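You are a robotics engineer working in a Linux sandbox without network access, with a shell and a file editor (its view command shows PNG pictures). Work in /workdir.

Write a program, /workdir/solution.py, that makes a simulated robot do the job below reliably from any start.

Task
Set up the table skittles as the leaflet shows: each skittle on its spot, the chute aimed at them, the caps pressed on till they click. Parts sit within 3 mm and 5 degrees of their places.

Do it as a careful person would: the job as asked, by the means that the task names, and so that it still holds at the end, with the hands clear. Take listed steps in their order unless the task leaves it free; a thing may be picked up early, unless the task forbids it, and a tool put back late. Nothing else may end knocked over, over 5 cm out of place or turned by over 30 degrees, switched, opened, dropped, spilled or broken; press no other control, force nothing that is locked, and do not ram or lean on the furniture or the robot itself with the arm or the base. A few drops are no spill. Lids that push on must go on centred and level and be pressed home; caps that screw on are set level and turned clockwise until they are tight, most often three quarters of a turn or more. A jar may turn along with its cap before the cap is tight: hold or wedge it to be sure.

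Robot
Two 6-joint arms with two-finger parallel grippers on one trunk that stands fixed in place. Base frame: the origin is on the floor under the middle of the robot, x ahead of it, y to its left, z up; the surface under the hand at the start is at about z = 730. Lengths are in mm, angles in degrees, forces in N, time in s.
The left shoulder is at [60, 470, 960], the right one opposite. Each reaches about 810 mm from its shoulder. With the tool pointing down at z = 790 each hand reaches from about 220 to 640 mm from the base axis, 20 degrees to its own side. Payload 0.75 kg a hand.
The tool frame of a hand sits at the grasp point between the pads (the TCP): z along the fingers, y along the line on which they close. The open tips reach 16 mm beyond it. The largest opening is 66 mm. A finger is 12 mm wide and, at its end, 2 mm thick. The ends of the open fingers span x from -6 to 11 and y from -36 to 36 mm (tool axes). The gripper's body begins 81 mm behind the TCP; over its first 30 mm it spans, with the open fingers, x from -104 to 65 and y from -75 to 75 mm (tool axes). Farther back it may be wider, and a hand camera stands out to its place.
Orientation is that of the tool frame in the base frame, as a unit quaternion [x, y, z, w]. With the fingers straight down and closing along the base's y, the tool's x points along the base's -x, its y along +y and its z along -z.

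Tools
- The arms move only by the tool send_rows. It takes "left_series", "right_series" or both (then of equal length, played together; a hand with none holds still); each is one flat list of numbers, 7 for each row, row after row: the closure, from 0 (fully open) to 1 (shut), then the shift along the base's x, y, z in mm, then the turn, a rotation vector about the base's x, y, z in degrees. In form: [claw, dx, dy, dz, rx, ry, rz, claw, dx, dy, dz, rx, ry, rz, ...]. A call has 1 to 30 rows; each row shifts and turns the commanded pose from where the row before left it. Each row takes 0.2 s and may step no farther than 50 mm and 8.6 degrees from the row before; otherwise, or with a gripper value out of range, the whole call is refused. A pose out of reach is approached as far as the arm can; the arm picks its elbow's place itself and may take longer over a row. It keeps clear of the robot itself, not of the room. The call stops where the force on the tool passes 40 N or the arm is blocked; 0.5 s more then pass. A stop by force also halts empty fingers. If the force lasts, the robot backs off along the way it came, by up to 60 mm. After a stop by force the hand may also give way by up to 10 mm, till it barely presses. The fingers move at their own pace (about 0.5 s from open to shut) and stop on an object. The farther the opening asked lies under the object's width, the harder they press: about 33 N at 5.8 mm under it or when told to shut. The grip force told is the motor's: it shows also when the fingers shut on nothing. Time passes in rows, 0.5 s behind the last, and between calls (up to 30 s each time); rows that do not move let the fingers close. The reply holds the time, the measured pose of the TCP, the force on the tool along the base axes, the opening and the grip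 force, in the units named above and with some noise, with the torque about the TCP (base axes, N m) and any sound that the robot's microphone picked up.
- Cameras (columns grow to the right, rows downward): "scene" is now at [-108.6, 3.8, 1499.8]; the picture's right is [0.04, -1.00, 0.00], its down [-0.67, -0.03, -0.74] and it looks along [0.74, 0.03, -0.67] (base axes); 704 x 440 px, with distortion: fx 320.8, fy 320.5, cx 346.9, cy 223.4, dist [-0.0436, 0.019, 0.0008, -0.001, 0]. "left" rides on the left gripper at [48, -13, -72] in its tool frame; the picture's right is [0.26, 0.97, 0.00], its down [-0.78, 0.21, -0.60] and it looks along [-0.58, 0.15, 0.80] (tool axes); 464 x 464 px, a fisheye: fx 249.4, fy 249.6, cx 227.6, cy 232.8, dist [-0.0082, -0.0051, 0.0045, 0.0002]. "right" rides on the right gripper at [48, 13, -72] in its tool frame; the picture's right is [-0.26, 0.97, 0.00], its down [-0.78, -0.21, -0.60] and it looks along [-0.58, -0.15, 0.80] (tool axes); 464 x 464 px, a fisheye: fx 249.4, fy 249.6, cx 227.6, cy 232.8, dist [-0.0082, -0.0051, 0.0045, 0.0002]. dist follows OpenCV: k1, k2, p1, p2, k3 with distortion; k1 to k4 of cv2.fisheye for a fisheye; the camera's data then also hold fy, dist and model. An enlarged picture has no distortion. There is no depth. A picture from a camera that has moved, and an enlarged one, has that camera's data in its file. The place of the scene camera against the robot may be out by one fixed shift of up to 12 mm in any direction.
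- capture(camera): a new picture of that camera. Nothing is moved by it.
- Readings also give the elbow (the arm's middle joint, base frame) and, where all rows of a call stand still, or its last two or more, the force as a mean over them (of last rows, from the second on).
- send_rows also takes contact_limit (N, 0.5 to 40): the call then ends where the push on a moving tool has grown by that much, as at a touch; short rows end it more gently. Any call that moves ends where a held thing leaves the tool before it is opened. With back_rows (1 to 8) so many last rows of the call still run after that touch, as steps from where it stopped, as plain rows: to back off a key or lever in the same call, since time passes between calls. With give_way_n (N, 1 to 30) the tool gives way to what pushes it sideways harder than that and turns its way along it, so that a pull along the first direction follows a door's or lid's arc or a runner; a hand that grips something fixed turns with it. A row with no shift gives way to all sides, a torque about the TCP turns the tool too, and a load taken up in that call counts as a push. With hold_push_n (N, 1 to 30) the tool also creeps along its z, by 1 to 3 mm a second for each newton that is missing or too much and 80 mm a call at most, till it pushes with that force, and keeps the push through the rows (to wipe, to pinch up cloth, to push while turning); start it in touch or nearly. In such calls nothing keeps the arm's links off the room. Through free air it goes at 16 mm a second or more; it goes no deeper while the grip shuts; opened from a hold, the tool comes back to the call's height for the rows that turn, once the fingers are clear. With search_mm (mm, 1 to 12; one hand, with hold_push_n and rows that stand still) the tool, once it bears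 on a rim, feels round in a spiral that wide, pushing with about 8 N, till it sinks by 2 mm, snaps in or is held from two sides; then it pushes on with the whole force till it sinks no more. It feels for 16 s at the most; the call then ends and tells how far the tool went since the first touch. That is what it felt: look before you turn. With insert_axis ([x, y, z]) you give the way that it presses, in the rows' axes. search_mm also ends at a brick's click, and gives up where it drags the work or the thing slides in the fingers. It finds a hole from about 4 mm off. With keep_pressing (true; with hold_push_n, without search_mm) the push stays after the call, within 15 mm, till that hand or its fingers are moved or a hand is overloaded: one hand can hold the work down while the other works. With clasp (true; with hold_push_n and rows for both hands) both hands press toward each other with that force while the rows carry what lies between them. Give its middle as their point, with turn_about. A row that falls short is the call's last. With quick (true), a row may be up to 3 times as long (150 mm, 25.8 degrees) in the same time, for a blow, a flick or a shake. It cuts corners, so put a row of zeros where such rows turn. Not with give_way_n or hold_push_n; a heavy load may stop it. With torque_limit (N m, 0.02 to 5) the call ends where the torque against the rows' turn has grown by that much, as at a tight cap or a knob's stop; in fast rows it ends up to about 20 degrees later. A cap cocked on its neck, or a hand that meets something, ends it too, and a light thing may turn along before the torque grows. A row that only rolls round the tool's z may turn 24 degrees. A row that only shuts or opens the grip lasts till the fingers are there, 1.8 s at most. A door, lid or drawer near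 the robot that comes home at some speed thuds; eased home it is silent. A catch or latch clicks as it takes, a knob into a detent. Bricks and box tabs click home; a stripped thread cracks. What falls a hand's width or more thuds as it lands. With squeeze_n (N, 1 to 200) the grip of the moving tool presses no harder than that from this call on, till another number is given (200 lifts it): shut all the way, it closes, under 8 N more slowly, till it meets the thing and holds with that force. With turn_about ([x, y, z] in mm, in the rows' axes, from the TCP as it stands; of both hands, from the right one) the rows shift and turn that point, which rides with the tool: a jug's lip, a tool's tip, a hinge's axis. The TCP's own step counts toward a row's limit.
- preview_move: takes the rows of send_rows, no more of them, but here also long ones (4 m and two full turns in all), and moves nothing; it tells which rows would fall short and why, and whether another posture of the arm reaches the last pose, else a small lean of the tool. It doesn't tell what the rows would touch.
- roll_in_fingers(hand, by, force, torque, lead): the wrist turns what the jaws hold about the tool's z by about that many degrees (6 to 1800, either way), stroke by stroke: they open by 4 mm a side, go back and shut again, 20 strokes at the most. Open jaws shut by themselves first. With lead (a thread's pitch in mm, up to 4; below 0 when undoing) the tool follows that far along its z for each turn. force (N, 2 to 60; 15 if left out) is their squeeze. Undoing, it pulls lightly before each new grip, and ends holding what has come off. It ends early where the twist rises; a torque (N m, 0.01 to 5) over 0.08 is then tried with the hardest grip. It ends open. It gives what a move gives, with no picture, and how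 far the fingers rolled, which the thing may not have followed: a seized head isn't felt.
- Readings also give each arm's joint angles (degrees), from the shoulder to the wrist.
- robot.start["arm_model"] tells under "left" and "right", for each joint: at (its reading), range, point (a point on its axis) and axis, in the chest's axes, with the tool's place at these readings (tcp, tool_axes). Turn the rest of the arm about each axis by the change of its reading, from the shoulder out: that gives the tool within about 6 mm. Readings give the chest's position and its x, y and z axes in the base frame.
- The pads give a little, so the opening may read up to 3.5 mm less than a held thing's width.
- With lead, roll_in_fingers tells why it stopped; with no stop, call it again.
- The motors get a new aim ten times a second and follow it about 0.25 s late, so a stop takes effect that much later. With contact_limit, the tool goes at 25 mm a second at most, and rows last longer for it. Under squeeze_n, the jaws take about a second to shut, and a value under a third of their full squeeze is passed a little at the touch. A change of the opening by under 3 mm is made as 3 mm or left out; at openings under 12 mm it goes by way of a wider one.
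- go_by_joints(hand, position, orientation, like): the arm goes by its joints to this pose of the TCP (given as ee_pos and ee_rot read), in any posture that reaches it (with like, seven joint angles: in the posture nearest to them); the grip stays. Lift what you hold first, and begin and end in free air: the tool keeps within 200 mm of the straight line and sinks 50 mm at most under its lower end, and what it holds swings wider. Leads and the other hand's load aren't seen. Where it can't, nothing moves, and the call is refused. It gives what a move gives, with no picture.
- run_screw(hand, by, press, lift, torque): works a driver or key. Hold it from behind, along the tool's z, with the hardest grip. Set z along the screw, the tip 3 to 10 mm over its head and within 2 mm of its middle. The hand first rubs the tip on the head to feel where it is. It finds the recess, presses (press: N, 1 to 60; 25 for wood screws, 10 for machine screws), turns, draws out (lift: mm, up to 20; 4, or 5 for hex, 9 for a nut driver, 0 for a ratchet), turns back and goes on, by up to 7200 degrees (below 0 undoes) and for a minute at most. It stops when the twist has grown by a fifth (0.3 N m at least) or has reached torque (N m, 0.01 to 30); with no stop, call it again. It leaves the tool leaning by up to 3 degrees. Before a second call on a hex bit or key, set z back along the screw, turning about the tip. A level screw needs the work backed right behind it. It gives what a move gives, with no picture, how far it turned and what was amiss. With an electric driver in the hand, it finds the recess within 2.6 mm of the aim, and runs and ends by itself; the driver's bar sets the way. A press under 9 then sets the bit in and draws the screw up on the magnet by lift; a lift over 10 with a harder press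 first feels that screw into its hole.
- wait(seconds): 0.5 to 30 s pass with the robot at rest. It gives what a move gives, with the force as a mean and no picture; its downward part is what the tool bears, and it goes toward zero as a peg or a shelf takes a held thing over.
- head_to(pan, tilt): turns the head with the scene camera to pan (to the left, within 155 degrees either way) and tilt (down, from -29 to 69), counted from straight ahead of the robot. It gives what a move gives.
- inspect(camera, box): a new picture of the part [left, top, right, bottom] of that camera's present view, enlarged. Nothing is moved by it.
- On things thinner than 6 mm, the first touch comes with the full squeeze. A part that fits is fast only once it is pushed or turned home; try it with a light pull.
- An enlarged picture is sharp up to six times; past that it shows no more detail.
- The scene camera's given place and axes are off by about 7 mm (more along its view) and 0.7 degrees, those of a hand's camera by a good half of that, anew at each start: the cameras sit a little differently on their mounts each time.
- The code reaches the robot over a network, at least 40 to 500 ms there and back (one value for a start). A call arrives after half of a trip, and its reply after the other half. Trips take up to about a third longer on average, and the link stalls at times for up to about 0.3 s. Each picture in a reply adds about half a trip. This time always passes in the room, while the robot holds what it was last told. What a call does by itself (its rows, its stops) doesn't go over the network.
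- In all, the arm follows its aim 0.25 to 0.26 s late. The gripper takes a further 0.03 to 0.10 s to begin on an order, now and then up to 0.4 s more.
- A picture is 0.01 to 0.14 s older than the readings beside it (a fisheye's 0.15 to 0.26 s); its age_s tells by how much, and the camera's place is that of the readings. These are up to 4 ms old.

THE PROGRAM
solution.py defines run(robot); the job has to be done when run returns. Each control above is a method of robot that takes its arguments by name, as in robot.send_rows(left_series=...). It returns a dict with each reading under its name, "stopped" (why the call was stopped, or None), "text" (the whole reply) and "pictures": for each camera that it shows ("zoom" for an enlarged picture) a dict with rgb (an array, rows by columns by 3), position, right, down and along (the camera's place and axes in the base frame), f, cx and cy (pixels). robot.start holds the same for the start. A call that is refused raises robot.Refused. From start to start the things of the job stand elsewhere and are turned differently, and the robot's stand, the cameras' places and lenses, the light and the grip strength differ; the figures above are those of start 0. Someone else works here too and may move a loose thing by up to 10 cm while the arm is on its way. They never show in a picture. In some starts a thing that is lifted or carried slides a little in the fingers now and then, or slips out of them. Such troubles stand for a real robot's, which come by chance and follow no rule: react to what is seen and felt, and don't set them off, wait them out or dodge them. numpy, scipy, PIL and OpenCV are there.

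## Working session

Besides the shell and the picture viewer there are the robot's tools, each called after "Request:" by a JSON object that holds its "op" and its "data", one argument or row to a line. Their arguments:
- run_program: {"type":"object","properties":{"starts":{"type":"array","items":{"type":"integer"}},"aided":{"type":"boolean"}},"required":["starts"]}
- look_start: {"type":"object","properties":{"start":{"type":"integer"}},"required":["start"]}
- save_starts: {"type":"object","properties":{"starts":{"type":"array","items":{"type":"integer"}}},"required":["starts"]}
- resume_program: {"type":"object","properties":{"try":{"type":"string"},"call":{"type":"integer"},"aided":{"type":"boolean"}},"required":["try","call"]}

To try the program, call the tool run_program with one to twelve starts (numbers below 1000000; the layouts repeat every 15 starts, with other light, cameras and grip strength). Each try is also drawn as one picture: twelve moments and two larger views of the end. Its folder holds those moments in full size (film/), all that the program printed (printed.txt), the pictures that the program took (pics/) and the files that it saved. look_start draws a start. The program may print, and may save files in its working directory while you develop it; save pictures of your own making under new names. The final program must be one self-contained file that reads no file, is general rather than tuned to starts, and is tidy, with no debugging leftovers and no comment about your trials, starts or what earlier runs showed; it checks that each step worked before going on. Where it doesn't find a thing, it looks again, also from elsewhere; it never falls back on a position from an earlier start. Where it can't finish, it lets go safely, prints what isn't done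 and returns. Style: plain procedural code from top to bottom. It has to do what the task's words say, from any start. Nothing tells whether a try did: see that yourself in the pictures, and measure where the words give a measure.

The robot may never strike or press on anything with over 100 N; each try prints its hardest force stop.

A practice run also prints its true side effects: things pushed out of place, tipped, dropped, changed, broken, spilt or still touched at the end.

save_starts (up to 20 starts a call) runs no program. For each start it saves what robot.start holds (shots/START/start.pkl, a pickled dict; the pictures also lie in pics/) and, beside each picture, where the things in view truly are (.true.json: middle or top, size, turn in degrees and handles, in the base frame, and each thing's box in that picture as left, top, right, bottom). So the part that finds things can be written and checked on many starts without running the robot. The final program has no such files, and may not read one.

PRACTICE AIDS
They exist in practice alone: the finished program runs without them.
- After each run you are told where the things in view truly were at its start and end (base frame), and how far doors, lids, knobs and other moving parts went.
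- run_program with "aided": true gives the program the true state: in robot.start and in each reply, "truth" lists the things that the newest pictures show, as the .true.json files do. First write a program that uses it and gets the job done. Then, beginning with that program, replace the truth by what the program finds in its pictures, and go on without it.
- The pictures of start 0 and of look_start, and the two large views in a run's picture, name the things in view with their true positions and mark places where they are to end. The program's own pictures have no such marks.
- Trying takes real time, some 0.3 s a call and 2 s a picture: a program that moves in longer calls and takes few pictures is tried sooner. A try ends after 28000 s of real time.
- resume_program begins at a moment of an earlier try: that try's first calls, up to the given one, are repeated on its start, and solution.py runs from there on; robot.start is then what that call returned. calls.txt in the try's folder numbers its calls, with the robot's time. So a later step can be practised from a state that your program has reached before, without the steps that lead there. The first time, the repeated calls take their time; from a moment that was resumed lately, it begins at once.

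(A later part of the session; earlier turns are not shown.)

```bash
cd /workdir; cat src/p8*.py
```

```text
# ---------------------------------------------------------------- picking and placing

PINCH = frame((PAD, 0, 8))
SPIRAL = [0.9 * s * np.array([np.cos(4 * s), np.sin(4 * s), 0]) for s in np.sqrt(np.maximum(np.arange(15) - 1, 0))]
BEARING = 5.0  # the upward force, in N, that tells of a touch


def clearance(kind, T, tool):
    """How far the tool must rise for its finger tips to be above a part at T."""
    skin = jaws_for(kind, inv(T) @ tool)['hand']
    return put(T, np.vstack(KINDS[kind]['shape']['corners']))[:, 2].max() - put(tool, skin)[:, 2].min() + 3


def see_load(view, fingers, arm):
    """Measures how the held part sits in the fingers: as it was gripped, unless the picture tells of a slide."""
    load, tool = arm['load'], fingers[1]
    shape, to_camera = KINDS[load['kind']]['shape'], inv(view['T']) @ tool

    def follow(held, doubt):
        pinch = inv(held) @ PINCH
        prior = spread(doubt * np.array([1, 0.5, 1, 1.2, 1.2, 0.8]), pinch)
        if 'skittle' in load['kind']:  # its head follows the closing fingers while its foot stays
            prior = prior / 4 + spread((0.3, 0.3, 0.3, 2, 2, 2), frame(R=pinch[:3, :3]))
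        found = track(view, shape, to_camera @ held, prior, [(fingers[0], to_camera)], 5)
        change = untwist(inv(to_camera @ held) @ found['T'])
        return {**found, 'T': inv(to_camera) @ found['T'], 'surprise': change @ np.linalg.solve(prior, change)}

    found = follow(load['gripped'], load['doubt'])
    slid = load['doubt'] > 1 or found['surprise'] > 12
    if found['surprise'] > 12:
        found = follow(found['T'], 3)
    if found['share'] < (0.5 if load['kind'] == 'cap' else 0.85):
        slides = lattice(np.arange(-15, 16, 1.5), [0], np.arange(-6, 16, 1.5))
        guesses, hidden = [], silhouettes(view, [fingers])
        for angle in np.arange(-39, 40, 3) * DEG:
            poses = PINCH @ frame(slides, rot(1, angle)) @ inv(PINCH) @ load['gripped']
            scores = sweep(view, shape, tool @ poses, 1, hidden)
            guesses.append((scores.max(), poses[scores.argmax()]))
        other = follow(max(guesses, key=lambda guess: guess[0])[1], 3)
        if other['share'] > found['share'] + 0.08 and other['count'] > 1.15 * found['count']:
            found, slid = other, True
    if arm['opening'] < 6 or found['share'] < 0.4:
        raise Trouble(f"the {load['kind']} is not in the fingers as it should be")
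    load.update(held=found['T'], doubt=1, gripped=found['T'] if slid else load['gripped'])


def load_pose(arm):
    return tool_pose(arm, arm['q']) @ arm['load']['held']


def holding(arm, to, height):
    """The tool pose at which the held part is this high above the pose `to`."""
    return shifted(to, height * UP) @ inv(arm['load']['held'])


def load_astray(arm, to):
    return astray(arm['load']['kind'], load_pose(arm), to)


def below_load(arm, to):
    """The pose `to`, shifted sideways to lie right under the held part."""
    return shifted(to, (load_pose(arm) - to)[:3, 3] * [1, 1, 0])


def still_fits(arm, to, space):
    """Whether the hand can bring its load to the pose `to`, however that has slid in the fingers."""
    slide = untwist(inv(PINCH) @ arm['load']['held'] @ arm['load']['hold'] @ PINCH)
    if norm(slide[:3]) < 4 and norm(slide[3:]) < 5 * DEG:
        return True
    return np.isfinite(hand_cost(arm, holding(arm, to, 2)[None], arm['load']['jaws']['hand'], space)[0])


def rivals(world, part):
    """Other poses of a loose part that look much like its own from afar."""
    about, T = KINDS[part['kind']], part['T']
    if part['kind'] == 'cap' and not part['slot']:
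        poses = frame(ground_under(world, middle_of(part)), rot(2, np.arange(0, 360, 20) * DEG))
        return [poses[0] @ about['rests'][0], *poses @ about['rests'][1]]
    return [] if about['round'] else list(T @ frame(lattice(np.arange(-105.0, 106, 14), [0], [0])))


def sight_part(view, world, part, T, others, reach):
    """A part's pose as a hand's camera sees it, if that is about T."""
    kind, shape = part['kind'], KINDS[part['kind']]['shape']
    found, *fits = [fit(view, shape, guess, (5, 5, 0.7, 0.3, 0.3, 3), others, reach) for guess in (T, *rivals(world, {**part, 'T': T}))]
    best = max([found, *fits], key=lambda other: other['share'] - 0.04 * (other is not found) - (other['sight'] < 0.5 * found['sight']))
    if best['share'] < 0.62 or not shows_colour(view, shape, best['T'], others):
        refute(world, part)
        search_close(view, world, others[-1], middle_of(part))
        raise Trouble(f'the {kind} is not where it was seen')
    if norm((best['T'] - T)[:3, 3]) > 14 or best['T'][:3, 2] @ T[:3, 2] < np.cos(15 * DEG):
        part.update(T=settled(world, kind, best['T']), hidden=True)
        raise Trouble(f'the {kind} lies otherwise than it seemed')
    return best['T']


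def home_in(robot, arm, world, part, start):
    """Brings the open fingers to just over a part, steering by the hand's camera.

    Gives the part's pose as this hand sees it, and how high above the tool pose for it the hand is.
    """
    kind, T, grip = part['kind'], part['T'], inv(part['T']) @ start
    clear = clearance(kind, T, start) + 3
    arm['claw'] = 1 - jaws_for(kind, grip)['opening'] / 66
    travel(robot, arm, shifted(start, (clear + 22) * UP), space_of(world))
    for reach in (11, 5):
        view, fingers = look(robot, arm)
        T = sight_part(view, world, part, T, [*bodies(world, part), fingers], reach)
        if reach == 11:
            lower(robot, arm, shifted(T @ grip, clear * UP), 22)
    for _ in range(4):
        if norm((tool_pose(arm, arm['q']) - T @ grip)[:2, 3]) < 3:
            break
        lower(robot, arm, shifted(T @ grip, clear * UP), 10)
    return T, clear


def pick(robot, world, part, leg):
    """Grips a part and lifts it."""
    arm, kind, jaws = leg['arm'], part['kind'], jaws_for(part['kind'], leg['hold'])
    T, clear = home_in(robot, arm, world, part, leg['start'])
    tool = T @ inv(part['T']) @ leg['start']
    for attempt in range(5):
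        lower(robot, arm, tool, 10 if attempt else clear, learn=0.4)
        if norm((tool_pose(arm, arm['q']) - tool)[:3, 3] * [1, 1, 0.8]) < 1.8 + 0.3 * attempt:
            break
    part.update(hidden=False, slot=None)
    set_fingers(robot, arm, 0)
    if not jaws['width'] - 9 < arm['opening'] < jaws['width'] + 6:
        raise Trouble(f'the grip missed the {kind}')
    miss = untwist(inv(tool_pose(arm, arm['q']) @ PINCH) @ tool @ PINCH) * [1, 0, 1, 0, 1, 0]
    held = PINCH @ twist(miss) @ inv(PINCH) @ inv(leg['hold'])
    doubt = 3 if abs(tool[2, 1]) > 0.2 or fallen(part) else 1
    arm['load'] = {'kind': kind, 'jaws': jaws, 'hold': leg['hold'], 'held': held, 'gripped': held, 'doubt': doubt}
    rise(robot, arm, 20)
    see_load(*look(robot, arm), arm)


def sink(robot, arm, to, height, drop, learn=0.0):
    """Lowers the held part by `drop` to this height above `to`, or till it bears on something.

    Gives how far to the side of `to` it ends, and how far above.
    """
    lower(robot, arm, holding(arm, to, height), drop, learn=learn)
    for extra in (2, 4, 6):
        if load_astray(arm, to)[1] < height + 1.5 or arm['force'][2] > BEARING:
            break
        lower(robot, arm, holding(arm, to, height - extra), 0, learn=0)
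    return load_astray(arm, to)


def touch_down(robot, arm, to, drop, tolerance):
    """Lowers the held part till it stands at `to`; lifts it again where it came down too far to the side."""
    for attempt in range(8):
        side, above = sink(robot, arm, to, -0.7, 13 if attempt else drop, 0.4)
        if side < tolerance + 0.12 * attempt and above < 3 + 0.5 * attempt:
            return
    raise Trouble(f"the {arm['load']['kind']} does not come down")


def see_place(robot, arm, world, part, to):
    """Looks at the held part and at the board; gives the pose `to` on the board as this hand must aim at it."""
    view, fingers = look(robot, arm)
    see_load(view, fingers, arm)
    others = [*bodies(world, part)[1:], fingers, (KINDS[part['kind']]['shape'], load_pose(arm))]
    found = fit(view, BOARD, world['board'], (4, 4, 1.5, 0.5, 0.5, 1), others, 8, to[:3, 3])
    if found['share'] < 0.45 and found['sight'] > 0.03:
        raise Trouble('the board is not where it was seen')
    return found['T'] @ inv(world['board']) @ to


def stand(robot, arm, world, part, to, aim):
    """Sets the held part on its spot, and again if the camera shows it beside that."""
    for attempt in range(4):
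        touch_down(robot, arm, aim, 13 if attempt else 10, 1.1)
        aim = see_place(robot, arm, world, part, to)
        if load_astray(arm, aim)[0] < 1.3 + 0.15 * attempt:
            break
    return aim


def thread(robot, arm, world, part, to, aim, entry):
    """Lowers the held part on its pins. Where it stands on their tips, it tries beside that, in a spiral."""
    for offset in SPIRAL:
        lower(robot, arm, holding(arm, shifted(aim, offset), entry + 6), 10, learn=0.4)
        sink(robot, arm, shifted(aim, offset), entry - 7, 13)
        aim = see_place(robot, arm, world, part, to)
        above, stalls = load_astray(arm, aim)[1], 0
        while above < entry - 4.5:
            if above < 2.2 + stalls or stalls > 2:
                return aim
            height = max(above - 16, -0.7)
            sink(robot, arm, aim if stalls % 2 else below_load(arm, aim), height, above - height)
            aim = see_place(robot, arm, world, part, to)
            stalls += load_astray(arm, aim)[1] > above - 2.5
            above = load_astray(arm, aim)[1]
    raise Trouble(f"the {part['kind']} does not find its pins")


def press_home(robot, arm, T):
    """Presses a cap at T with the tips of the shut fingers, harder step by step, till it snaps."""
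    R = tool_pose(arm, arm['goal'])[:3, :3]
    tip = (PAD + np.clip(-20 * R[2, 0], -4, 4), 0, 16)
    tool = frame(put(T, KINDS['cap']['shape']['high'] * UP), R) @ inv(frame(tip))
    set_fingers(robot, arm, 0)
    arm['load'] = {'kind': 'cap', 'held': inv(tool) @ T}
    try:
        lower(robot, arm, holding(arm, T, 9), 10)
        touch_down(robot, arm, T, 10, 1.6)
        T, idle, push = below_load(arm, T), arm['force'], np.zeros(3)
        for force in np.arange(6, 50, 3.5):
            if arm['snapped'] or arm['force'][2] > 34:
                break
            push = np.r_[push[:2] + 0.3 * (arm['force'] - idle)[:2], -force]
            bear(robot, arm, holding(arm, T, load_astray(arm, T)[1] - 1.5), push)
        bear(robot, arm, holding(arm, T, load_astray(arm, T)[1]), np.zeros(3))
    finally:
        arm['load'] = None
    rise(robot, arm, 25)
    if not arm['snapped']:
        raise Trouble('the cap does not click')


def press_again(robot, arms, world, part):
    """Returns to a cap that sits on its pin but has not clicked."""
    space, holds = space_of(world, part), KINDS['cap']['grips']
    arm = arms[min(arms, key=lambda hand: norm(middle_of(part) - shoulder(hand)))]
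    costs, poses = options(arm, 'cap', part['T'], holds, space)
    start = poses[(costs + 3 * poses[:, 2, 2] + world['variety'] * np.random.random(len(holds))).argmin()]
    press_home(robot, arm, home_in(robot, arm, world, part, start)[0])


def release(robot, arm, to):
    kind = arm['load']['kind']
    set_fingers(robot, arm, arm['load']['jaws']['opening'])
    arm['load'] = None
    rise(robot, arm, clearance(kind, to, tool_pose(arm, arm['goal'])) + 10)


def set_down(robot, arm, part, to, space):
    """Sets the held part down on bare ground, which rights it if it has swung too far in the fingers."""
    travel(robot, arm, holding(arm, to, 25), space)
    see_load(*look(robot, arm), arm)
    if not still_fits(arm, to, space):
        arm['load']['held'] = inv(arm['load']['hold'])
    try:
        touch_down(robot, arm, to, 25, 5)
    finally:
        part['T'] = below_load(arm, to)
        release(robot, arm, to)


def put_in(robot, arm, world, part, to, slot, space):
    """Sets the held part in its slot, lets go and checks how it sits."""
    kind, entry = part['kind'], slot['entry']
    for height in (entry + 30, entry + 10):
        if not still_fits(arm, to, space):
            raise Trouble(f'the {kind} has slid in the fingers')
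        if height > entry + 10:
            travel(robot, arm, holding(arm, to, height), space)
        else:
            lower(robot, arm, holding(arm, aim, height), 20)
        aim = see_place(robot, arm, world, part, to)
    aim = thread(robot, arm, world, part, to, aim, entry) if entry else stand(robot, arm, world, part, to, aim)
    part['T'] = to
    release(robot, arm, aim)
    view, fingers = look(robot, arm)
    shape, shift = KINDS[kind]['shape'], aim @ inv(to)
    others = [(other, shift @ T) for other, T in bodies(world, part)] + [fingers]
    board = fit(view, BOARD, others[0][1], (3, 3, 1.5, 0.5, 0.5, 1), [*others[1:], (shape, aim)], 5, aim[:3, 3])['T']
    found = fit(view, shape, board @ inv(world['board']) @ to, (3, 3, 0.2, 0.2, 0.2, 2), [(BOARD, board), *others[1:]], 5)
    part['T'] = world['board'] @ inv(board) @ found['T']
    if found['share'] < (0.75 if kind == 'cap' else 0.5) or astray(kind, part['T'], to)[0] > (2.6 if entry else 2.0):
        raise Trouble(f'the {kind} does not sit in its place')
    part['slot'] = slot
    if kind == 'cap' and not arm['snapped']:
        press_home(robot, arm, found['T'])


def move(robot, arms, world, part, leg, target, slot):
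    """Brings a part to its slot, in several legs if need be, or out of the way if there is no target."""
    space = space_of(world, part)
    for _ in range(6):
        arm = leg['arm']
        pick(robot, world, part, leg)
        if leg['arrives']:
            return put_in(robot, arm, world, part, leg['to'], slot, space)
        set_down(robot, arm, part, leg['to'], space)
        leg = None if target is None else plan(arms, world, part, target, space)[1]
        if not leg:
            return
        if leg['arm'] is not arm:
            park(robot, arm, world)


def put_aside(robot, arm, world, part):
    """Sets a part that the hand still holds down on bare ground."""
    kind, space, load = part['kind'], space_of(world, part), arm['load']
    rise(robot, arm, 50)
    see_load(*look(robot, arm), arm)
    spare = stations(world, kind, KINDS[kind]['rests'], space)
    for hold in (inv(load['held']), load['hold']):
        ends = [options(arm, kind, T, hold[None], space) for T in spare]
        prices = [cost[0] + 3 * (lean(T) > 0.1) for (cost, _), T in zip(ends, spare)]
        if np.isfinite(prices).any():
            load['held'] = inv(hold)
            return set_down(robot, arm, part, ends[np.argmin(prices)][1][0] @ inv(hold), space)
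    raise Trouble(f'there is no room for the {kind}')


def let_go(robot, arm):
    arm['load'] = None
    if arm['claw'] == 1 and arm['opening'] > 6:
        set_fingers(robot, arm, min(arm['opening'] + 16, 66))
```

```bash
cd /workdir; cat src/p1*.py src/p4*.py src/p9*.py
```

```text
"""Sets up the table skittles in the leaflet's order: rails, caps, chute, back board, skittles, balls.

Every part is found by fitting a model of its edges to the pictures. The hand cameras steer each grip
and each placing; a part that one hand cannot take all the way is set down and taken up again.
Lengths are in mm, angles in radians, poses are 4 x 4 matrices.
"""
import cv2
import numpy as np
from scipy.optimize import least_squares
from scipy.spatial import ConvexHull
from scipy.spatial.transform import Rotation

TABLE = 730.0
DEG = np.pi / 180
UP = np.array([0.0, 0.0, 1.0])
DOWN = np.diag([-1.0, 1.0, -1.0])
SIDE = {'left': 1, 'right': -1}


class Trouble(Exception):
    """A step did not work."""


# ---------------------------------------------------------------- poses

def norm(v):
    return np.linalg.norm(v, axis=-1)


def unit(v):
    return v / np.maximum(norm(v), 1e-9)[..., None]


def rot(axis, angle):
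    """Rotation matrices about the x, y or z axis (0, 1, 2)."""
    angle = np.asarray(angle, float)
    i, j = (axis + 1) % 3, (axis + 2) % 3
    R = np.zeros(angle.shape + (3, 3))
    R[..., axis, axis] = 1
    R[..., i, i] = R[..., j, j] = np.cos(angle)
    R[..., j, i] = np.sin(angle)
    R[..., i, j] = -np.sin(angle)
    return R


def frame(p=(0, 0, 0), R=np.eye(3)):
    p = np.asarray(p, float)
    T = np.zeros(np.broadcast_shapes(p.shape[:-1], R.shape[:-2]) + (4, 4))
    T[..., :3, :3], T[..., :3, 3], T[..., 3, 3] = R, p, 1
    return T


def inv(T):
    R = np.swapaxes(T[..., :3, :3], -1, -2)
    return frame(-(R @ T[..., :3, 3:])[..., 0], R)


def put(T, points):
    return np.asarray(points, float) @ np.swapaxes(T[..., :3, :3], -1, -2) + (
        T[..., None, :3, 3] if T.ndim > 2 else T[:3, 3])


def twist(d):
    """The pose of a shift and a rotation vector."""
    return frame(d[:3], Rotation.from_rotvec(d[3:]).as_matrix())


def untwist(T):
    return np.r_[T[:3, 3], Rotation.from_matrix(T[:3, :3]).as_rotvec()]


def shifted(T, d):
    return frame(d) @ T


def heading(T):
    return np.arctan2(T[1, 0], T[0, 0])


def lean(T):
    return np.arccos(np.clip(T[..., 2, 2], -1, 1))


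def spread(sigmas, at=np.eye(4)):
    """Covariance of a twist whose independent parts (mm and degrees) act in the frame `at`."""
    R, p = at[:3, :3], at[:3, 3]
    A = np.block([[R, np.cross(p, R.T).T], [np.zeros((3, 3)), R]])
    return (A * (np.asarray(sigmas) * [1, 1, 1, DEG, DEG, DEG]) ** 2) @ A.T


def lattice(*axes):
    return np.stack(np.meshgrid(*axes, indexing='ij'), -1).reshape(-1, len(axes))


# ---------------------------------------------------------------- the arm

UPPER_ARM, FOREARM, HAND = np.array([60.0, 0, 300]), 300.0, 199.7
FLANGE = rot(1, np.pi / 2)
LIMITS = np.array([(-170, -28, 25, -170, 15, -171), (170, 69, 170, 170, 122, 171)]) * DEG
SLACK = np.array([0.08, 1.05, 0.3, 0.05, 0.1, 0.05]) * DEG  # the lead that overcomes each joint's friction
SAG = np.array([0, 1.1, 0.3, 0, 0, 0]) * DEG
STIFFNESS = np.array([300, 300, 400, 180, 180, 180]) * 1000.0  # N mm per radian
PARKING = {hand: frame((300, 480 * side, 1050), DOWN) for hand, side in SIDE.items()}


def shoulder(hand):
    return np.array([60.0, 470.0 * SIDE[hand], 960.0])


def forward(hand, q):
    """The tool's pose, as the robot reads it, at the joint angles q."""
    R = rot(2, q[..., 0]) @ rot(1, q[..., 1])
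    p = shoulder(hand) + R @ UPPER_ARM
    R = R @ rot(1, q[..., 2] - np.pi / 2)
    p = p + R[..., 0] * FOREARM
    R = R @ rot(0, q[..., 3]) @ rot(1, q[..., 4]) @ rot(0, q[..., 5])
    return frame(p + R[..., 0] * HAND, R @ FLANGE)


def backward(hand, T):
    """The joint angles for read poses of the tool; the arm is stretched where they are out of reach."""
    wrist = T[..., :3, 3] - T[..., :3, 2] * HAND - shoulder(hand)
    waist, out, upper = np.arctan2(wrist[..., 1], wrist[..., 0]), norm(wrist[..., :2]), norm(UPPER_ARM)
    cosine = (upper ** 2 + norm(wrist) ** 2 - FOREARM ** 2) / (2 * upper * norm(wrist))
    first = np.arctan2(out, wrist[..., 2]) - np.arccos(np.clip(cosine, -1, 1))
    second = np.arctan2(out - upper * np.sin(first), wrist[..., 2] - upper * np.cos(first))
    lift = first - np.arctan2(UPPER_ARM[0], UPPER_ARM[2])
    M = np.swapaxes(rot(2, waist) @ rot(1, second - np.pi / 2), -1, -2) @ T[..., :3, :3] @ FLANGE.T
    return np.stack([waist, lift, second - lift, np.arctan2(M[..., 1, 0], -M[..., 2, 0]),
                     np.arccos(np.clip(M[..., 0, 0], -1, 1)), np.arctan2(M[..., 0, 1], M[..., 0, 2])], -1)


def tool_pose(arm, q):
    """Where the tool truly is at the joint readings q."""
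    return arm['base'] @ forward(arm['hand'], q + arm['offsets']) @ arm['tool']


def joints_for(arm, T):
    return backward(arm['hand'], inv(arm['base']) @ T @ inv(arm['tool'])) - arm['offsets']


def reachable(arm, q):
    return ((q > LIMITS[0]) & (q + np.maximum(arm['offsets'], 0) < LIMITS[1])).all(-1)


def read_pose(reply, hand):
    return frame(reply[hand + '_ee_pos'], Rotation.from_quat(reply[hand + '_ee_rot']).as_matrix())


def take_reading(arm, reply):
    hand = arm['hand']
    arm['q'] = backward(hand, read_pose(reply, hand))
    arm['opening'], arm['force'] = reply[hand + '_opening'], np.array(reply[hand + '_wrist_force'])


def see_fingers(view, arm):
    """The true place of a hand's camera comes from the picture that shows the open fingers best."""
    fingers, prior = fingers_shape(arm['opening']), spread((3, 3, 3, 0.4, 0.4, 0.4), arm['given'])
    for shift in lattice(*[(-5, 0, 5)] * 3):
        found = track(view, fingers, inv(arm['given']) @ frame(shift), prior, [], 6)
        if found['share'] > arm['sure']:
            arm.update(mount=inv(found['T']), sure=found['share'])


def new_arm(start, hand):
    view = view_of(start['pictures'][hand])
    given = inv(read_pose(start, hand)) @ view['T']
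    arm = {'hand': hand, 'given': given, 'mount': given, 'sure': 0.0, 'base': np.eye(4), 'offsets': np.zeros(6),
           'tool': np.eye(4), 'claw': 0.0, 'load': None, 'snapped': False}
    take_reading(arm, start)
    fingers = silhouettes(view, [(fingers_shape(arm['opening']), read_pose(start, hand))])
    arm['gains'] = balance(view['rgb'][fingers > 0], (0.06, 0, -0.07))
    see_fingers(view_of(start['pictures'][hand], arm['gains']), arm)
    return arm


def anchor(robot, arm):
    """Parks the arm by its joints, after which its aim is known."""
    hand, T = arm['hand'], PARKING[arm['hand']]
    q = backward(hand, T)
    take_reading(arm, robot.go_by_joints(hand=hand, position=T[:3, 3].tolist(), like=np.insert(q / DEG, 2, 0).tolist(),
                                         orientation=Rotation.from_matrix(T[:3, :3]).as_quat().tolist()))
    arm.update(aim=T, goal=arm['q'], way=np.zeros(6))


def gap(A, B):
    """The shift and the turn, in base axes, from one pose to another."""
    return np.r_[B[:3, 3] - A[:3, 3], untwist(B @ inv(A))[3:]]


def play(robot, arm, aims):
    """Sends the arm's aim through these joint angles, and listens for a cap's snap."""
    hand = arm['hand']
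    poses, rows = [arm['aim'], *forward(hand, np.array(aims) - SAG)], []
    for A, B in zip(poses, poses[1:]):
        step = gap(A, B) / [1, 1, 1, DEG, DEG, DEG]
        parts = int(max(norm(step[:3]) / 49, norm(step[3:]) / 8.4)) + 1
        rows += [[arm['claw'], *(step / parts)]] * parts
    for i in range(0, len(rows), 30):
        reply = robot.send_rows(**{hand + '_series': np.ravel(rows[i:i + 30]).tolist()})
        take_reading(arm, reply)
        arm['snapped'] |= any(word in line for line in reply['text'].split('\n') if line.startswith('heard')
                              for word in ('snap', 'click'))
        if reply['stopped'] or 'out of reach' in reply['text']:
            arm.update(aim=read_pose(reply, hand), goal=arm['q'], way=np.zeros(6))
            raise Trouble(f"the {hand} arm was stopped: {reply['stopped'] or 'out of reach'}")
    arm['aim'] = poses[-1]


def glide(robot, arm, path):
    """Moves through joint angles, with each joint's aim ahead by its slack in the way that it last went."""
    aims = []
    for goal in path:
        change = goal - arm['goal']
        length = norm(forward(arm['hand'], goal)[:3, 3] - forward(arm['hand'], arm['goal'])[:3, 3])
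        count = int(max(length / 32, abs(change).sum() / (8 * DEG))) + 1
        for k in range(count):
            arm['way'] = np.clip(arm['way'] + change / count / (0.15 * DEG), -1, 1)
            aims.append(arm['goal'] + change * (k + 1) / count + arm['way'] * SLACK)
        arm['goal'] = goal
    play(robot, arm, aims + aims[-1:])


def bear(robot, arm, T, push):
    """Holds the tool at T, with the soft joints' aim so far ahead that it pushes with about this force."""
    q = arm['goal'] = joints_for(arm, T)
    levers = (tool_pose(arm, q + 1e-4 * np.eye(6))[:, :3, 3] - T[:3, 3]) / 1e-4
    play(robot, arm, [q + arm['way'] * SLACK + levers @ push / STIFFNESS] * 2)


def column(arm, T, height):
    """Joint angles from T straight up, in growing steps, as far as the arm reaches."""
    rises = np.array([0, 2.5, 6, 11, 18, 28, 42, 60, 80, 105, 130, 160, 190, 220])
    q = joints_for(arm, shifted(T, np.outer([*rises[rises < height - 1], height], UP)))
    if not reachable(arm, q[0]):
        raise Trouble(f"the {arm['hand']} arm cannot reach there")
    return list(q[np.logical_and.accumulate(reachable(arm, q))])


def lower(robot, arm, T, height, approach=(), learn=0.5):
    """Comes straight down to T from this height, and learns from how far the arm falls short."""
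    glide(robot, arm, [*approach, *column(arm, T, height)[::-1]])
    miss = gap(*forward(arm['hand'], np.array([arm['goal'], arm['q']])))
    if norm(miss[:3]) > 24 or norm(miss[3:]) > 6 * DEG:
        raise Trouble(f"the {arm['hand']} arm does not follow")
    arm['aim'] = frame(arm['aim'][:3, 3] + learn * miss[:3], (twist(learn * miss) @ arm['aim'])[:3, :3])


def rise(robot, arm, height):
    glide(robot, arm, column(arm, tool_pose(arm, arm['goal']), height)[1:] or [arm['goal']])


def set_fingers(robot, arm, opening):
    arm['claw'] = 1 - opening / 66
    play(robot, arm, [backward(arm['hand'], arm['aim']) + SAG] * 2)


def look(robot, arm):
    """A view from the hand's camera, and the fingers that stand in it."""
    view = view_of(robot.capture(camera=arm['hand'])['pictures'][arm['hand']], arm['gains'])
    arm['q'] = backward(arm['hand'], view['T'] @ inv(arm['given']))
    T = tool_pose(arm, arm['q'])
    return {**view, 'T': T @ arm['mount']}, (fingers_shape(arm['opening']), T)


# ---------------------------------------------------------------- the job

TRIES = 10


def attempt(step, robot, *arguments):
    """Runs a step, and tells whether it worked."""
    try:
        step(robot, *arguments)
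    except (Trouble, robot.Refused) as trouble:
        print(trouble)
        return False
    return True


def open_slots(world):
    """The slots not yet done, in the leaflet's order: the near rail before the far one, else the far slots first."""
    def order(slot):
        place = (world['board'] @ slot['T'])[:3, 3]
        return slot['step'], place[0] if slot['kind'] == 'rail' else -min(norm(place - shoulder(hand)) for hand in SIDE)

    def done(slot):
        return occupant(world, slot) and (slot['kind'] != 'cap' or occupant(world, slot)['fast'])

    return sorted((slot for slot in SLOTS if not done(slot)), key=order)


def fill(robot, arms, world, slot):
    """One try at a slot."""
    if occupant(world, slot):
        return press_again(robot, arms, world, occupant(world, slot))
    if world['lost'] and missing(world, world['lost']) or not wanted_for(world, slot):
        look_around(robot, arms, world, world['lost'] or slot['kind'])
    wanted, world['lost'] = wanted_for(world, slot), None
    world['taken'], leg, target = choose(arms, world, wanted)
    if not leg:
        for part, _ in wanted:
            refute(world, part)
        raise Trouble(f"no {slot['kind']} is within reach")
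    move(robot, arms, world, world['taken'], leg, target, slot)


def clear_hands(robot, arms, world):
    """Whatever has gone wrong, the hands end empty and out of the way."""
    for arm in arms.values():
        if arm['load'] and not arm['snapped']:
            attempt(put_aside, robot, arm, world, world['taken'])
        attempt(let_go, robot, arm)
        if not attempt(park, robot, arm, world) and not attempt(park, robot, arm, world):
            attempt(anchor, robot, arm)


def work(robot, arms, world):
    """Fills the slots one after the other, with a new survey before each try."""
    tries = world['tries']
    while True:
        slots = open_slots(world)
        railless = any(slot['kind'] == 'rail' for slot in slots)
        slots = [slot for slot in slots if tries.count(id(slot)) < TRIES and not (railless and slot['kind'] == 'cap')]
        if not slots:
            break
        slot = slots[0]
        world.update(variety=min(0.5 * tries.count(id(slot)), 1.5), taken=occupant(world, slot))
        tries.append(id(slot))
        for arm in arms.values():
            arm['snapped'] = False
        attempt(fill, robot, arms, world, slot)
        clear_hands(robot, arms, world)
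        if slot['kind'] == 'cap' and world['taken'] and any(arm['snapped'] for arm in arms.values()):
            world['taken'].update(T=world['board'] @ slot['T'], slot=slot, fast=True)
        survey(robot, world)
        if world['taken'] and all(part is not world['taken'] for part in world['parts']):
            world['lost'] = world['taken']['kind']
    undone = [slot['kind'] for slot in open_slots(world)]
    print('not done: ' + ', '.join(undone) if undone else 'the skittles are set up')


def run(robot):
    arms = {hand: new_arm(robot.start, hand) for hand in SIDE}
    try:
        for arm in arms.values():
            anchor(robot, arm)
        world = new_world(robot)
    except (Trouble, robot.Refused) as trouble:
        return print(f'nothing is set up: {trouble}')
    survey(robot, world)
    for arm in arms.values():
        for _ in range(3):
            board = world['board']
            calibrated = attempt(calibrate, robot, arm, world)
            clear_hands(robot, arms, world)
            survey(robot, world)
            if calibrated and norm(put(board, RAIL_PINS) - put(world['board'], RAIL_PINS)).max() < 2.5:
                break
        else:
            return print(f"nothing is set up: the {arm['hand']} hand's true place is not known")
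    work(robot, arms, world)
```

```bash
cd /workdir; cat src/p2*.py
```

```text
# ---------------------------------------------------------------- shapes

# Bounds of log(red / green), log(blue / green) and brightness, and how far gloss may shift the first two from close by.
COLOURS = {
    'any': (-9, 9, -9, 9, -99, 999, 0),
    'table': (-0.6, 0.03, 0.0, 0.7, -99, 999, 0),
    'wood': (0.08, 0.62, -0.85, -0.2, 25, 999, 0.08),
    'pale': (0.02, 0.42, -0.68, -0.1, 30, 999, 0.04),
    'brown': (0.3, 1.0, -0.8, -0.03, 12, 999, 0.13),
    'red': (0.62, 9, -0.55, 0.45, 20, 999, 0.22),
    'green': (-9, -0.25, -0.9, -0.03, 15, 999, 0.17),
    'white': (-0.12, 0.18, -0.3, 0.1, 55, 999, 0.13),
    'brass': (-0.1, 0.75, -9, -0.3, 10, 999, 0),
    'gold': (-0.3, 1.0, -9, -0.63, 10, 999, 0),
    'sheen': (-0.5, 1.5, -9, 0.0, -99, 999, 0),
    'dull': (-9, 9, -0.7, 9, -99, 999, 0),
    'ink': (0.08, 0.9, -0.85, -0.1, 10, 235, 0),
    'finger': (-0.2, 0.4, -0.55, 0.3, -99, 150, 0),
}
COLOUR = {name: i for i, name in enumerate(COLOURS)}
BOUNDS = np.array(list(COLOURS.values()), np.float32)


def new_shape(colour):
    """Convex solids with their corners, and edge samples.

    A sample is a point, its tangent, its outward direction, the normals of the two faces that meet there,
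    the colours inside and outside, and whether it also shows when both faces are seen.
    """
    return {'colour': COLOUR[colour], 'solids': [], 'corners': [], 'edges': np.zeros((0, 18)), 'cones': []}


def add_edges(shape, P, tangent, out, n1, n2, inside, outside='any', crease=False):
    columns = [np.broadcast_to(c, P.shape) for c in (P, tangent, out, n1, n2)]
    marks = np.tile([COLOUR[inside], COLOUR[outside], crease], (len(P), 1))
    shape['edges'] = np.vstack([shape['edges'], np.hstack(columns + [marks])])


def along(a, b, step):
    n = max(2, round(norm(b - a) / step))
    return a + (np.arange(n)[:, None] + 0.5) / n * (b - a)


def ring(n):
    angle = (np.arange(n) + 0.5) * 2 * np.pi / n
    return np.c_[np.cos(angle), np.sin(angle), np.zeros(n)]


def box(x0, x1, y0, y1, z0, z1):
    return np.array([(x, y, z) for x in (x0, x1) for y in (y0, y1) for z in (z0, z1)], float)


def add_solid(shape, corners):
    planes = ConvexHull(corners).equations
    shape['solids'].append(planes[np.unique(planes.round(4) + 0.0, axis=0, return_index=True)[1]])
    shape['corners'].append(corners)


def add_block(shape, corners, colour, step, crease=True):
    add_solid(shape, corners)
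    hull = ConvexHull(corners)
    for i, others in enumerate(hull.neighbors):
        for j in others[others > i]:
            n1, n2 = hull.equations[i, :3], hull.equations[j, :3]
            if n1 @ n2 < 0.95:
                a, b = corners[np.intersect1d(hull.simplices[i], hull.simplices[j])]
                add_edges(shape, along(a, b, step), unit(b - a), unit(n1 + n2), n1, n2, colour, crease=crease)


def add_turned(shape, foot, profile, colours, step, splits=(), count=20):
    """A body of revolution from (radius, height) pairs; it is convex between the splits."""
    profile = np.array(profile, float)
    closed = np.vstack([(0, profile[0, 1]), profile, (0, profile[-1, 1])])
    normals = unit(np.diff(closed, axis=0)[:, ::-1] * [1, -1])
    radial = ring(count)
    for i, (r, z) in enumerate(profile):
        if i not in splits:
            n1, n2 = [radial * n[0] + UP * n[1] for n in normals[i:i + 2]]
            add_edges(shape, foot + r * radial + z * UP, np.cross(UP, radial), unit(n1 + n2), n1, n2, *colours)
    for i in range(len(profile) - 1):
        if norm(profile[i + 1] - profile[i]) > 0.9 * step:
            for r, z in along(profile[i], profile[i + 1], step):
                shape['cones'].append((*foot, r, z, *normals[i + 1], *map(COLOUR.get, colours)))
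    ends = [0, *splits, len(profile) - 1]
    for a, b in zip(ends, ends[1:]):
        add_solid(shape, np.vstack([foot + r * ring(10) + z * UP for r, z in profile[a:b + 1]]))


def add_disc(shape, middle, radius, inside, outside, count=12):
    radial = ring(count)
    add_edges(shape, middle + radius * radial, np.cross(UP, radial), radial, UP, UP, inside, outside, True)


def add_line(shape, a, b, out, inside, outside):
    a, b = np.array(a, float), np.array(b, float)
    add_edges(shape, along(a, b, 7), unit(b - a), out, UP, UP, inside, outside, True)


def finish(shape):
    """Drops the samples that lie on seams between solids, and notes the shape's extent."""
    edges = shape['edges']
    keep = np.ones(len(edges), bool)
    for planes in shape['solids']:
        for normal in (edges[:, 9:12], edges[:, 12:15]):
            keep &= ((edges[:, :3] + 0.3 * normal) @ planes[:, :3].T + planes[:, 3]).max(1) > 0.05
    points = np.vstack(shape['corners'])
    shape['edges'], shape['cones'] = edges[keep], np.array(shape['cones']).reshape(-1, 9)
    shape['low'], shape['high'] = points.min(0), points.max(0)
    shape['middle'] = (shape['low'] + shape['high']) / 2
    shape['radius'] = norm(points - shape['middle']).max()
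    return shape


DECK = TABLE + 18
SPOTS = [np.array([115.6 + (i + j) * 28.3, (i - j) * 28.3, 0]) for i in (0, 1, -1) for j in (0, 1, -1)]
RAIL_PINS = [np.array([x, y, 0]) for y in (84.0, -84.0) for x in (20.5, 200.5)]
BACK_PINS = [np.array([205.6, y, 0]) for y in (50.0, -50.0)]
CHUTE_PIN = np.array([-165.3, 0, 0])
CHUTE_HOLE = np.array([-54.7, 0, 0])
RINGS = [np.array([-70.3, y, 0]) for y in (62.0, -62.0)]


def add_diamond(shape, middle):
    for spot in SPOTS:
        add_disc(shape, spot - SPOTS[0] + middle, 9.15, 'red' if spot is SPOTS[0] else 'white', 'green')
    for a in (-1, 1):
        for b in (-1, 1):
            add_line(shape, middle + (72 * a, 0, 0), middle + (0, 72 * b, 0), unit(np.array([a, b, 0])), 'green', 'wood')


def diamond_shape():
    shape = new_shape('red')
    add_diamond(shape, np.zeros(3))
    add_solid(shape, box(-50, 50, -50, 50, -0.1, 0))
    return finish(shape)


def board_shape():
    shape = new_shape('wood')
    add_block(shape, box(-219.6, 219.6, -94.3, 94.3, -15, 0), 'wood', 7, False)
    add_diamond(shape, SPOTS[0])
    for a in (-1, 1):
        add_line(shape, (-14.4 + 1.2 * a, -84, 0), (-14.4 + 1.2 * a, 84, 0), np.array([a, 0, 0]), 'ink', 'wood')
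    for middle in RINGS:
        add_turned(shape, middle, [(12, 0), (12, 4.5)], ('brass', 'any'), 9)
    for pins, top in ((RAIL_PINS, 39.8), ([*BACK_PINS, CHUTE_PIN], 29.5)):
        for pin in pins:
            add_turned(shape, pin, [(3.8, 0), (3.8, top - 1.5), (2.3, top)], ('brass', 'any'), 5, count=10)
    return finish(shape)


def bar_shape(half, height, hole, colour):
    shape = new_shape(colour)
    add_block(shape, box(-half, half, -9, 9, 0, height), colour, 5)
    for x in (-hole, hole):
        add_disc(shape, np.array([x, 0, height]), 4.75, 'any', colour)
    return finish(shape)


def chute_shape():
    shape = new_shape('red')
    side = [(-70.5, 0), (-70.5, 55.8), (-39.2, 55.8), (70.5, 1.3), (70.5, 0)]
    add_block(shape, np.array([(x, y, z) for x, z in side for y in (-19, 19)]), 'red', 5)
    lip = [(-39.2, 55.8), (-38.8, 63.3), (70.5, 9.1), (70.5, 1.3)]
    for a in (-1, 1):
        add_block(shape, np.array([(x, a * y, z) for x, z in lip for y in (13.3, 19)]), 'red', 5)
    add_disc(shape, CHUTE_HOLE + 55.8 * UP, 4.75, 'any', 'red')
    return finish(shape)


def round_shape(profile, colour, step, splits=(), edge=None):
    shape = new_shape(colour)
    add_turned(shape, np.zeros(3), profile, edge or (colour, 'any'), step, splits, 24)
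    return finish(shape)


def fingers_shape(opening):
    shape = new_shape('finger')
    end = np.vstack([box(-1.2, 8.7, -0.1, 1.6, 16, 16)[::2], box(-21.3, 19.8, 5.5, 25.2, -39, -39)[::2]])
    for a in (-1, 1):
        add_block(shape, (end + [0, opening / 2, 0]) * [1, a, 1], 'finger', 1.5, False)
        add_solid(shape, (box(-27, 27, 5, 27, -81, -39) + [0, opening / 2, 0]) * [1, a, 1])
    shape['edges'] = shape['edges'][shape['edges'][:, 2] > -25]
    return finish(shape)


def hand_points(opening):
    """Points on the gripper's skin, in the tool frame."""
    points = []
    for s in np.r_[0:0.5:0.06, 0.5:1.01:0.125]:
        xs = np.linspace(-1.2 - 20 * s, 8.7 + 11 * s, 3 + int(4 * s))
        ys = opening / 2 + np.array([5.5 * s, 1.6 + 23.6 * s])
        points.append(lattice(xs, np.r_[ys, -ys], [16 - 55 * s]))
    for *ends, step in ((-27, 27, opening / 2 + 5, opening / 2 + 27, -81, -45, 10), (-32, 26, 0, 75, -100, -81, 9.5),
                        (-104, -60, 0, 23, -128, -86, 9), (-60, -32, 0, 14, -130, -100, 14), (38, 66, 0, 27, -88, -62, 9),
                        (-38, 45, 0, 32, -160, -100, 16), (-45, 45, 0, 45, -245, -160, 23)):
        low, high = np.array(ends[::2]), np.array(ends[1::2])
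        block = lattice(*[np.linspace(a, b, 2 + int((b - a) / step)) for a, b in zip(low, high)])
        block = block[(block[:, 0] == low[0]) | (block[:, 0] == high[0]) | (block[:, 1] == high[1]) | (block[:, 2] == high[2])]
        points += [block, block[block[:, 1] > 0] * [1, -1, 1]]
    return np.vstack(points)


STEEP = np.array([-50, -45, -41, -37, -32, -25, -17, -8, 0, 8, 17, 25, 32, 37, 41, 45, 50]) * DEG
BOTH = (0, np.pi)
FLAT = np.outer([-1, 1], [37, 41, 45, 50, 55, 65, 78, 90, 102, 114, 125, 135, 143]).ravel() * DEG


def grips(points, depth, pitches=STEEP, flips=(0,), rolls=(0,)):
    """Tool poses in a part's frame that close along its y on points (x, z), `depth` mm behind the finger tips."""
    return np.array([frame((x, 0, z), rot(2, flip) @ rot(1, pitch) @ DOWN @ rot(2, roll)) @ frame((-PAD, 0, depth - 16))
                     for x, z in points for flip in flips for pitch in pitches for roll in rolls])


def new_jaws(width, play, holds):
    opening = min(width + play, 66)
    return {'width': width, 'opening': opening, 'hand': hand_points(opening), 'grips': holds}


def jaws_for(kind, hold):
    """The fingers close either along a part's y or, if it lies on its side, along its z."""
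    return KINDS[kind]['jaws'][int(abs(hold[2, 1]) > 0.9)]


def new_kind(shape, count, turns, jaws, rests, marks, balance=0.0):
    """A kind of part: its symmetries about z, the grips on it, how it can rest, and the points that must meet."""
    poses = []
    for R in [np.eye(3), *rests]:
        middle = R @ shape['middle']
        poses.append(frame((-middle[0], -middle[1], -(np.vstack(shape['corners']) @ R[2]).min()), R))
    return {'shape': shape, 'count': count, 'jaws': jaws, 'grips': np.vstack([pair['grips'] for pair in jaws]),
            'round': turns > 2, 'turns': frame(R=rot(2, np.arange(turns) * 2 * np.pi / turns)),
            'rests': poses, 'marks': np.array(marks, float), 'balance': balance}


def bar_kind(half, height, hole, colour, count, points):
    """A bar that has fallen on its side is righted by way of standing on its end."""
    sideways = frame(height / 2 * UP, ON_SIDE.T) @ grips([(x * hole, 2) for x in (-1, -0.6, 0, 0.6, 1)], 5, flips=BOTH)
    return new_kind(bar_shape(half, height, hole, colour), count, 2,
                    [new_jaws(18, 20, grips(points, 8)), new_jaws(height, 18, sideways)],
                    [ON_SIDE, ON_END], [(-hole, 0, 0), (hole, 0, 0)])


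def chute_kind():
    holds = grips([(-56, 42), (-40, 42), (-25, 40), (-8, 33), (10, 25), (28, 17), (0, 14)], 8, flips=BOTH)
    sideways = np.vstack([frame(27.9 * UP, R) @ grips([(-54, 13), (-59, 13)], 4, flips=BOTH) for R in (ON_SIDE, ON_SIDE.T)])
    return new_kind(chute_shape(), 1, 1, [new_jaws(38, 20, holds), new_jaws(56, 10, sideways)],
                    [ON_SIDE, ON_SIDE.T, ON_END], [CHUTE_HOLE, (0, 0, 0)], -22.0)


def skittle_kind(colour, count):
    profile = [(8.35, 0), (11, 21), (10.75, 24.5), (5.3, 50.3), (7.55, 61), (7.4, 66.2), (3.1, 72)]
    holds = np.vstack([grips([(0, 63)], 8), grips([(0, 23)], 5, STEEP[4:-4]), grips([(0, 23)], 4, FLAT)])
    return new_kind(round_shape(profile, colour, 2.5, (3,)), count, 24, [new_jaws(18, 16, holds)],
                    [rot(1, 94.7 * DEG)], [(0, 0, 0)])


def cap_kind():
    shape = round_shape([(8, 0), (7.9, 14.9), (4.5, 18.5)], 'gold', 1.5, edge=('sheen', 'dull'))
    holds = np.vstack([grips([(0, 9.5)], 5), grips([(0, 9)], 3, FLAT)])
    endways = frame(9.25 * UP, ON_SIDE.T) @ grips([(0, 0)], 3, [0], BOTH)
    return new_kind(shape, 4, 24, [new_jaws(16, 16, holds), new_jaws(18.5, 12, endways)], [rot(1, np.pi / 2)], [(0, 0, 0)])


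def ball_kind():
    profile = [(14 * np.sin(a), 14 - 14 * np.cos(a)) for a in np.linspace(0.15, np.pi - 0.15, 15)]
    holds = grips([(0, 14)], 5, rolls=np.arange(-36, 37, 12) * DEG)
    return new_kind(round_shape(profile, 'white', 2.5), 2, 24, [new_jaws(28, 16, holds)], [], [(0, 0, 14)])


def new_slot(step, kind, place, entry=0.0, yaw=0.0):
    """Where a part belongs on the board. It meets its pins `entry` mm above there."""
    return {'step': step, 'kind': kind, 'T': frame(place, rot(2, yaw)), 'entry': entry}


PAD = 3.7
BOARD, DIAMOND = board_shape(), diamond_shape()
ON_SIDE, ON_END = rot(0, np.pi / 2), rot(1, -np.pi / 2)
KINDS = {
    'rail': bar_kind(106, 30, 90, 'brown', 2, [(x, z) for x in range(-90, 91, 18) for z in (20, 24)]),
    'back board': bar_kind(73, 50, 50, 'green', 1, [(x, 38) for x in range(-60, 61, 15)]),
    'chute': chute_kind(),
    'red skittle': skittle_kind('red', 1),
    'pale skittle': skittle_kind('pale', 8),
    'ball': ball_kind(),
    'cap': cap_kind(),
}
SLOTS = [
    *[new_slot(2, 'rail', (a + b) / 2, 40) for a, b in (RAIL_PINS[:2], RAIL_PINS[2:])],
    *[new_slot(3, 'cap', pin + 30 * UP, 10) for pin in RAIL_PINS],
    new_slot(4, 'chute', CHUTE_PIN - CHUTE_HOLE, 30),
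    new_slot(4, 'back board', np.mean(BACK_PINS, 0), 30, np.pi / 2),
    *[new_slot(5, 'red skittle' if spot is SPOTS[0] else 'pale skittle', spot) for spot in SPOTS],
    *[new_slot(6, 'ball', middle + 1.6 * UP) for middle in RINGS],
]
```

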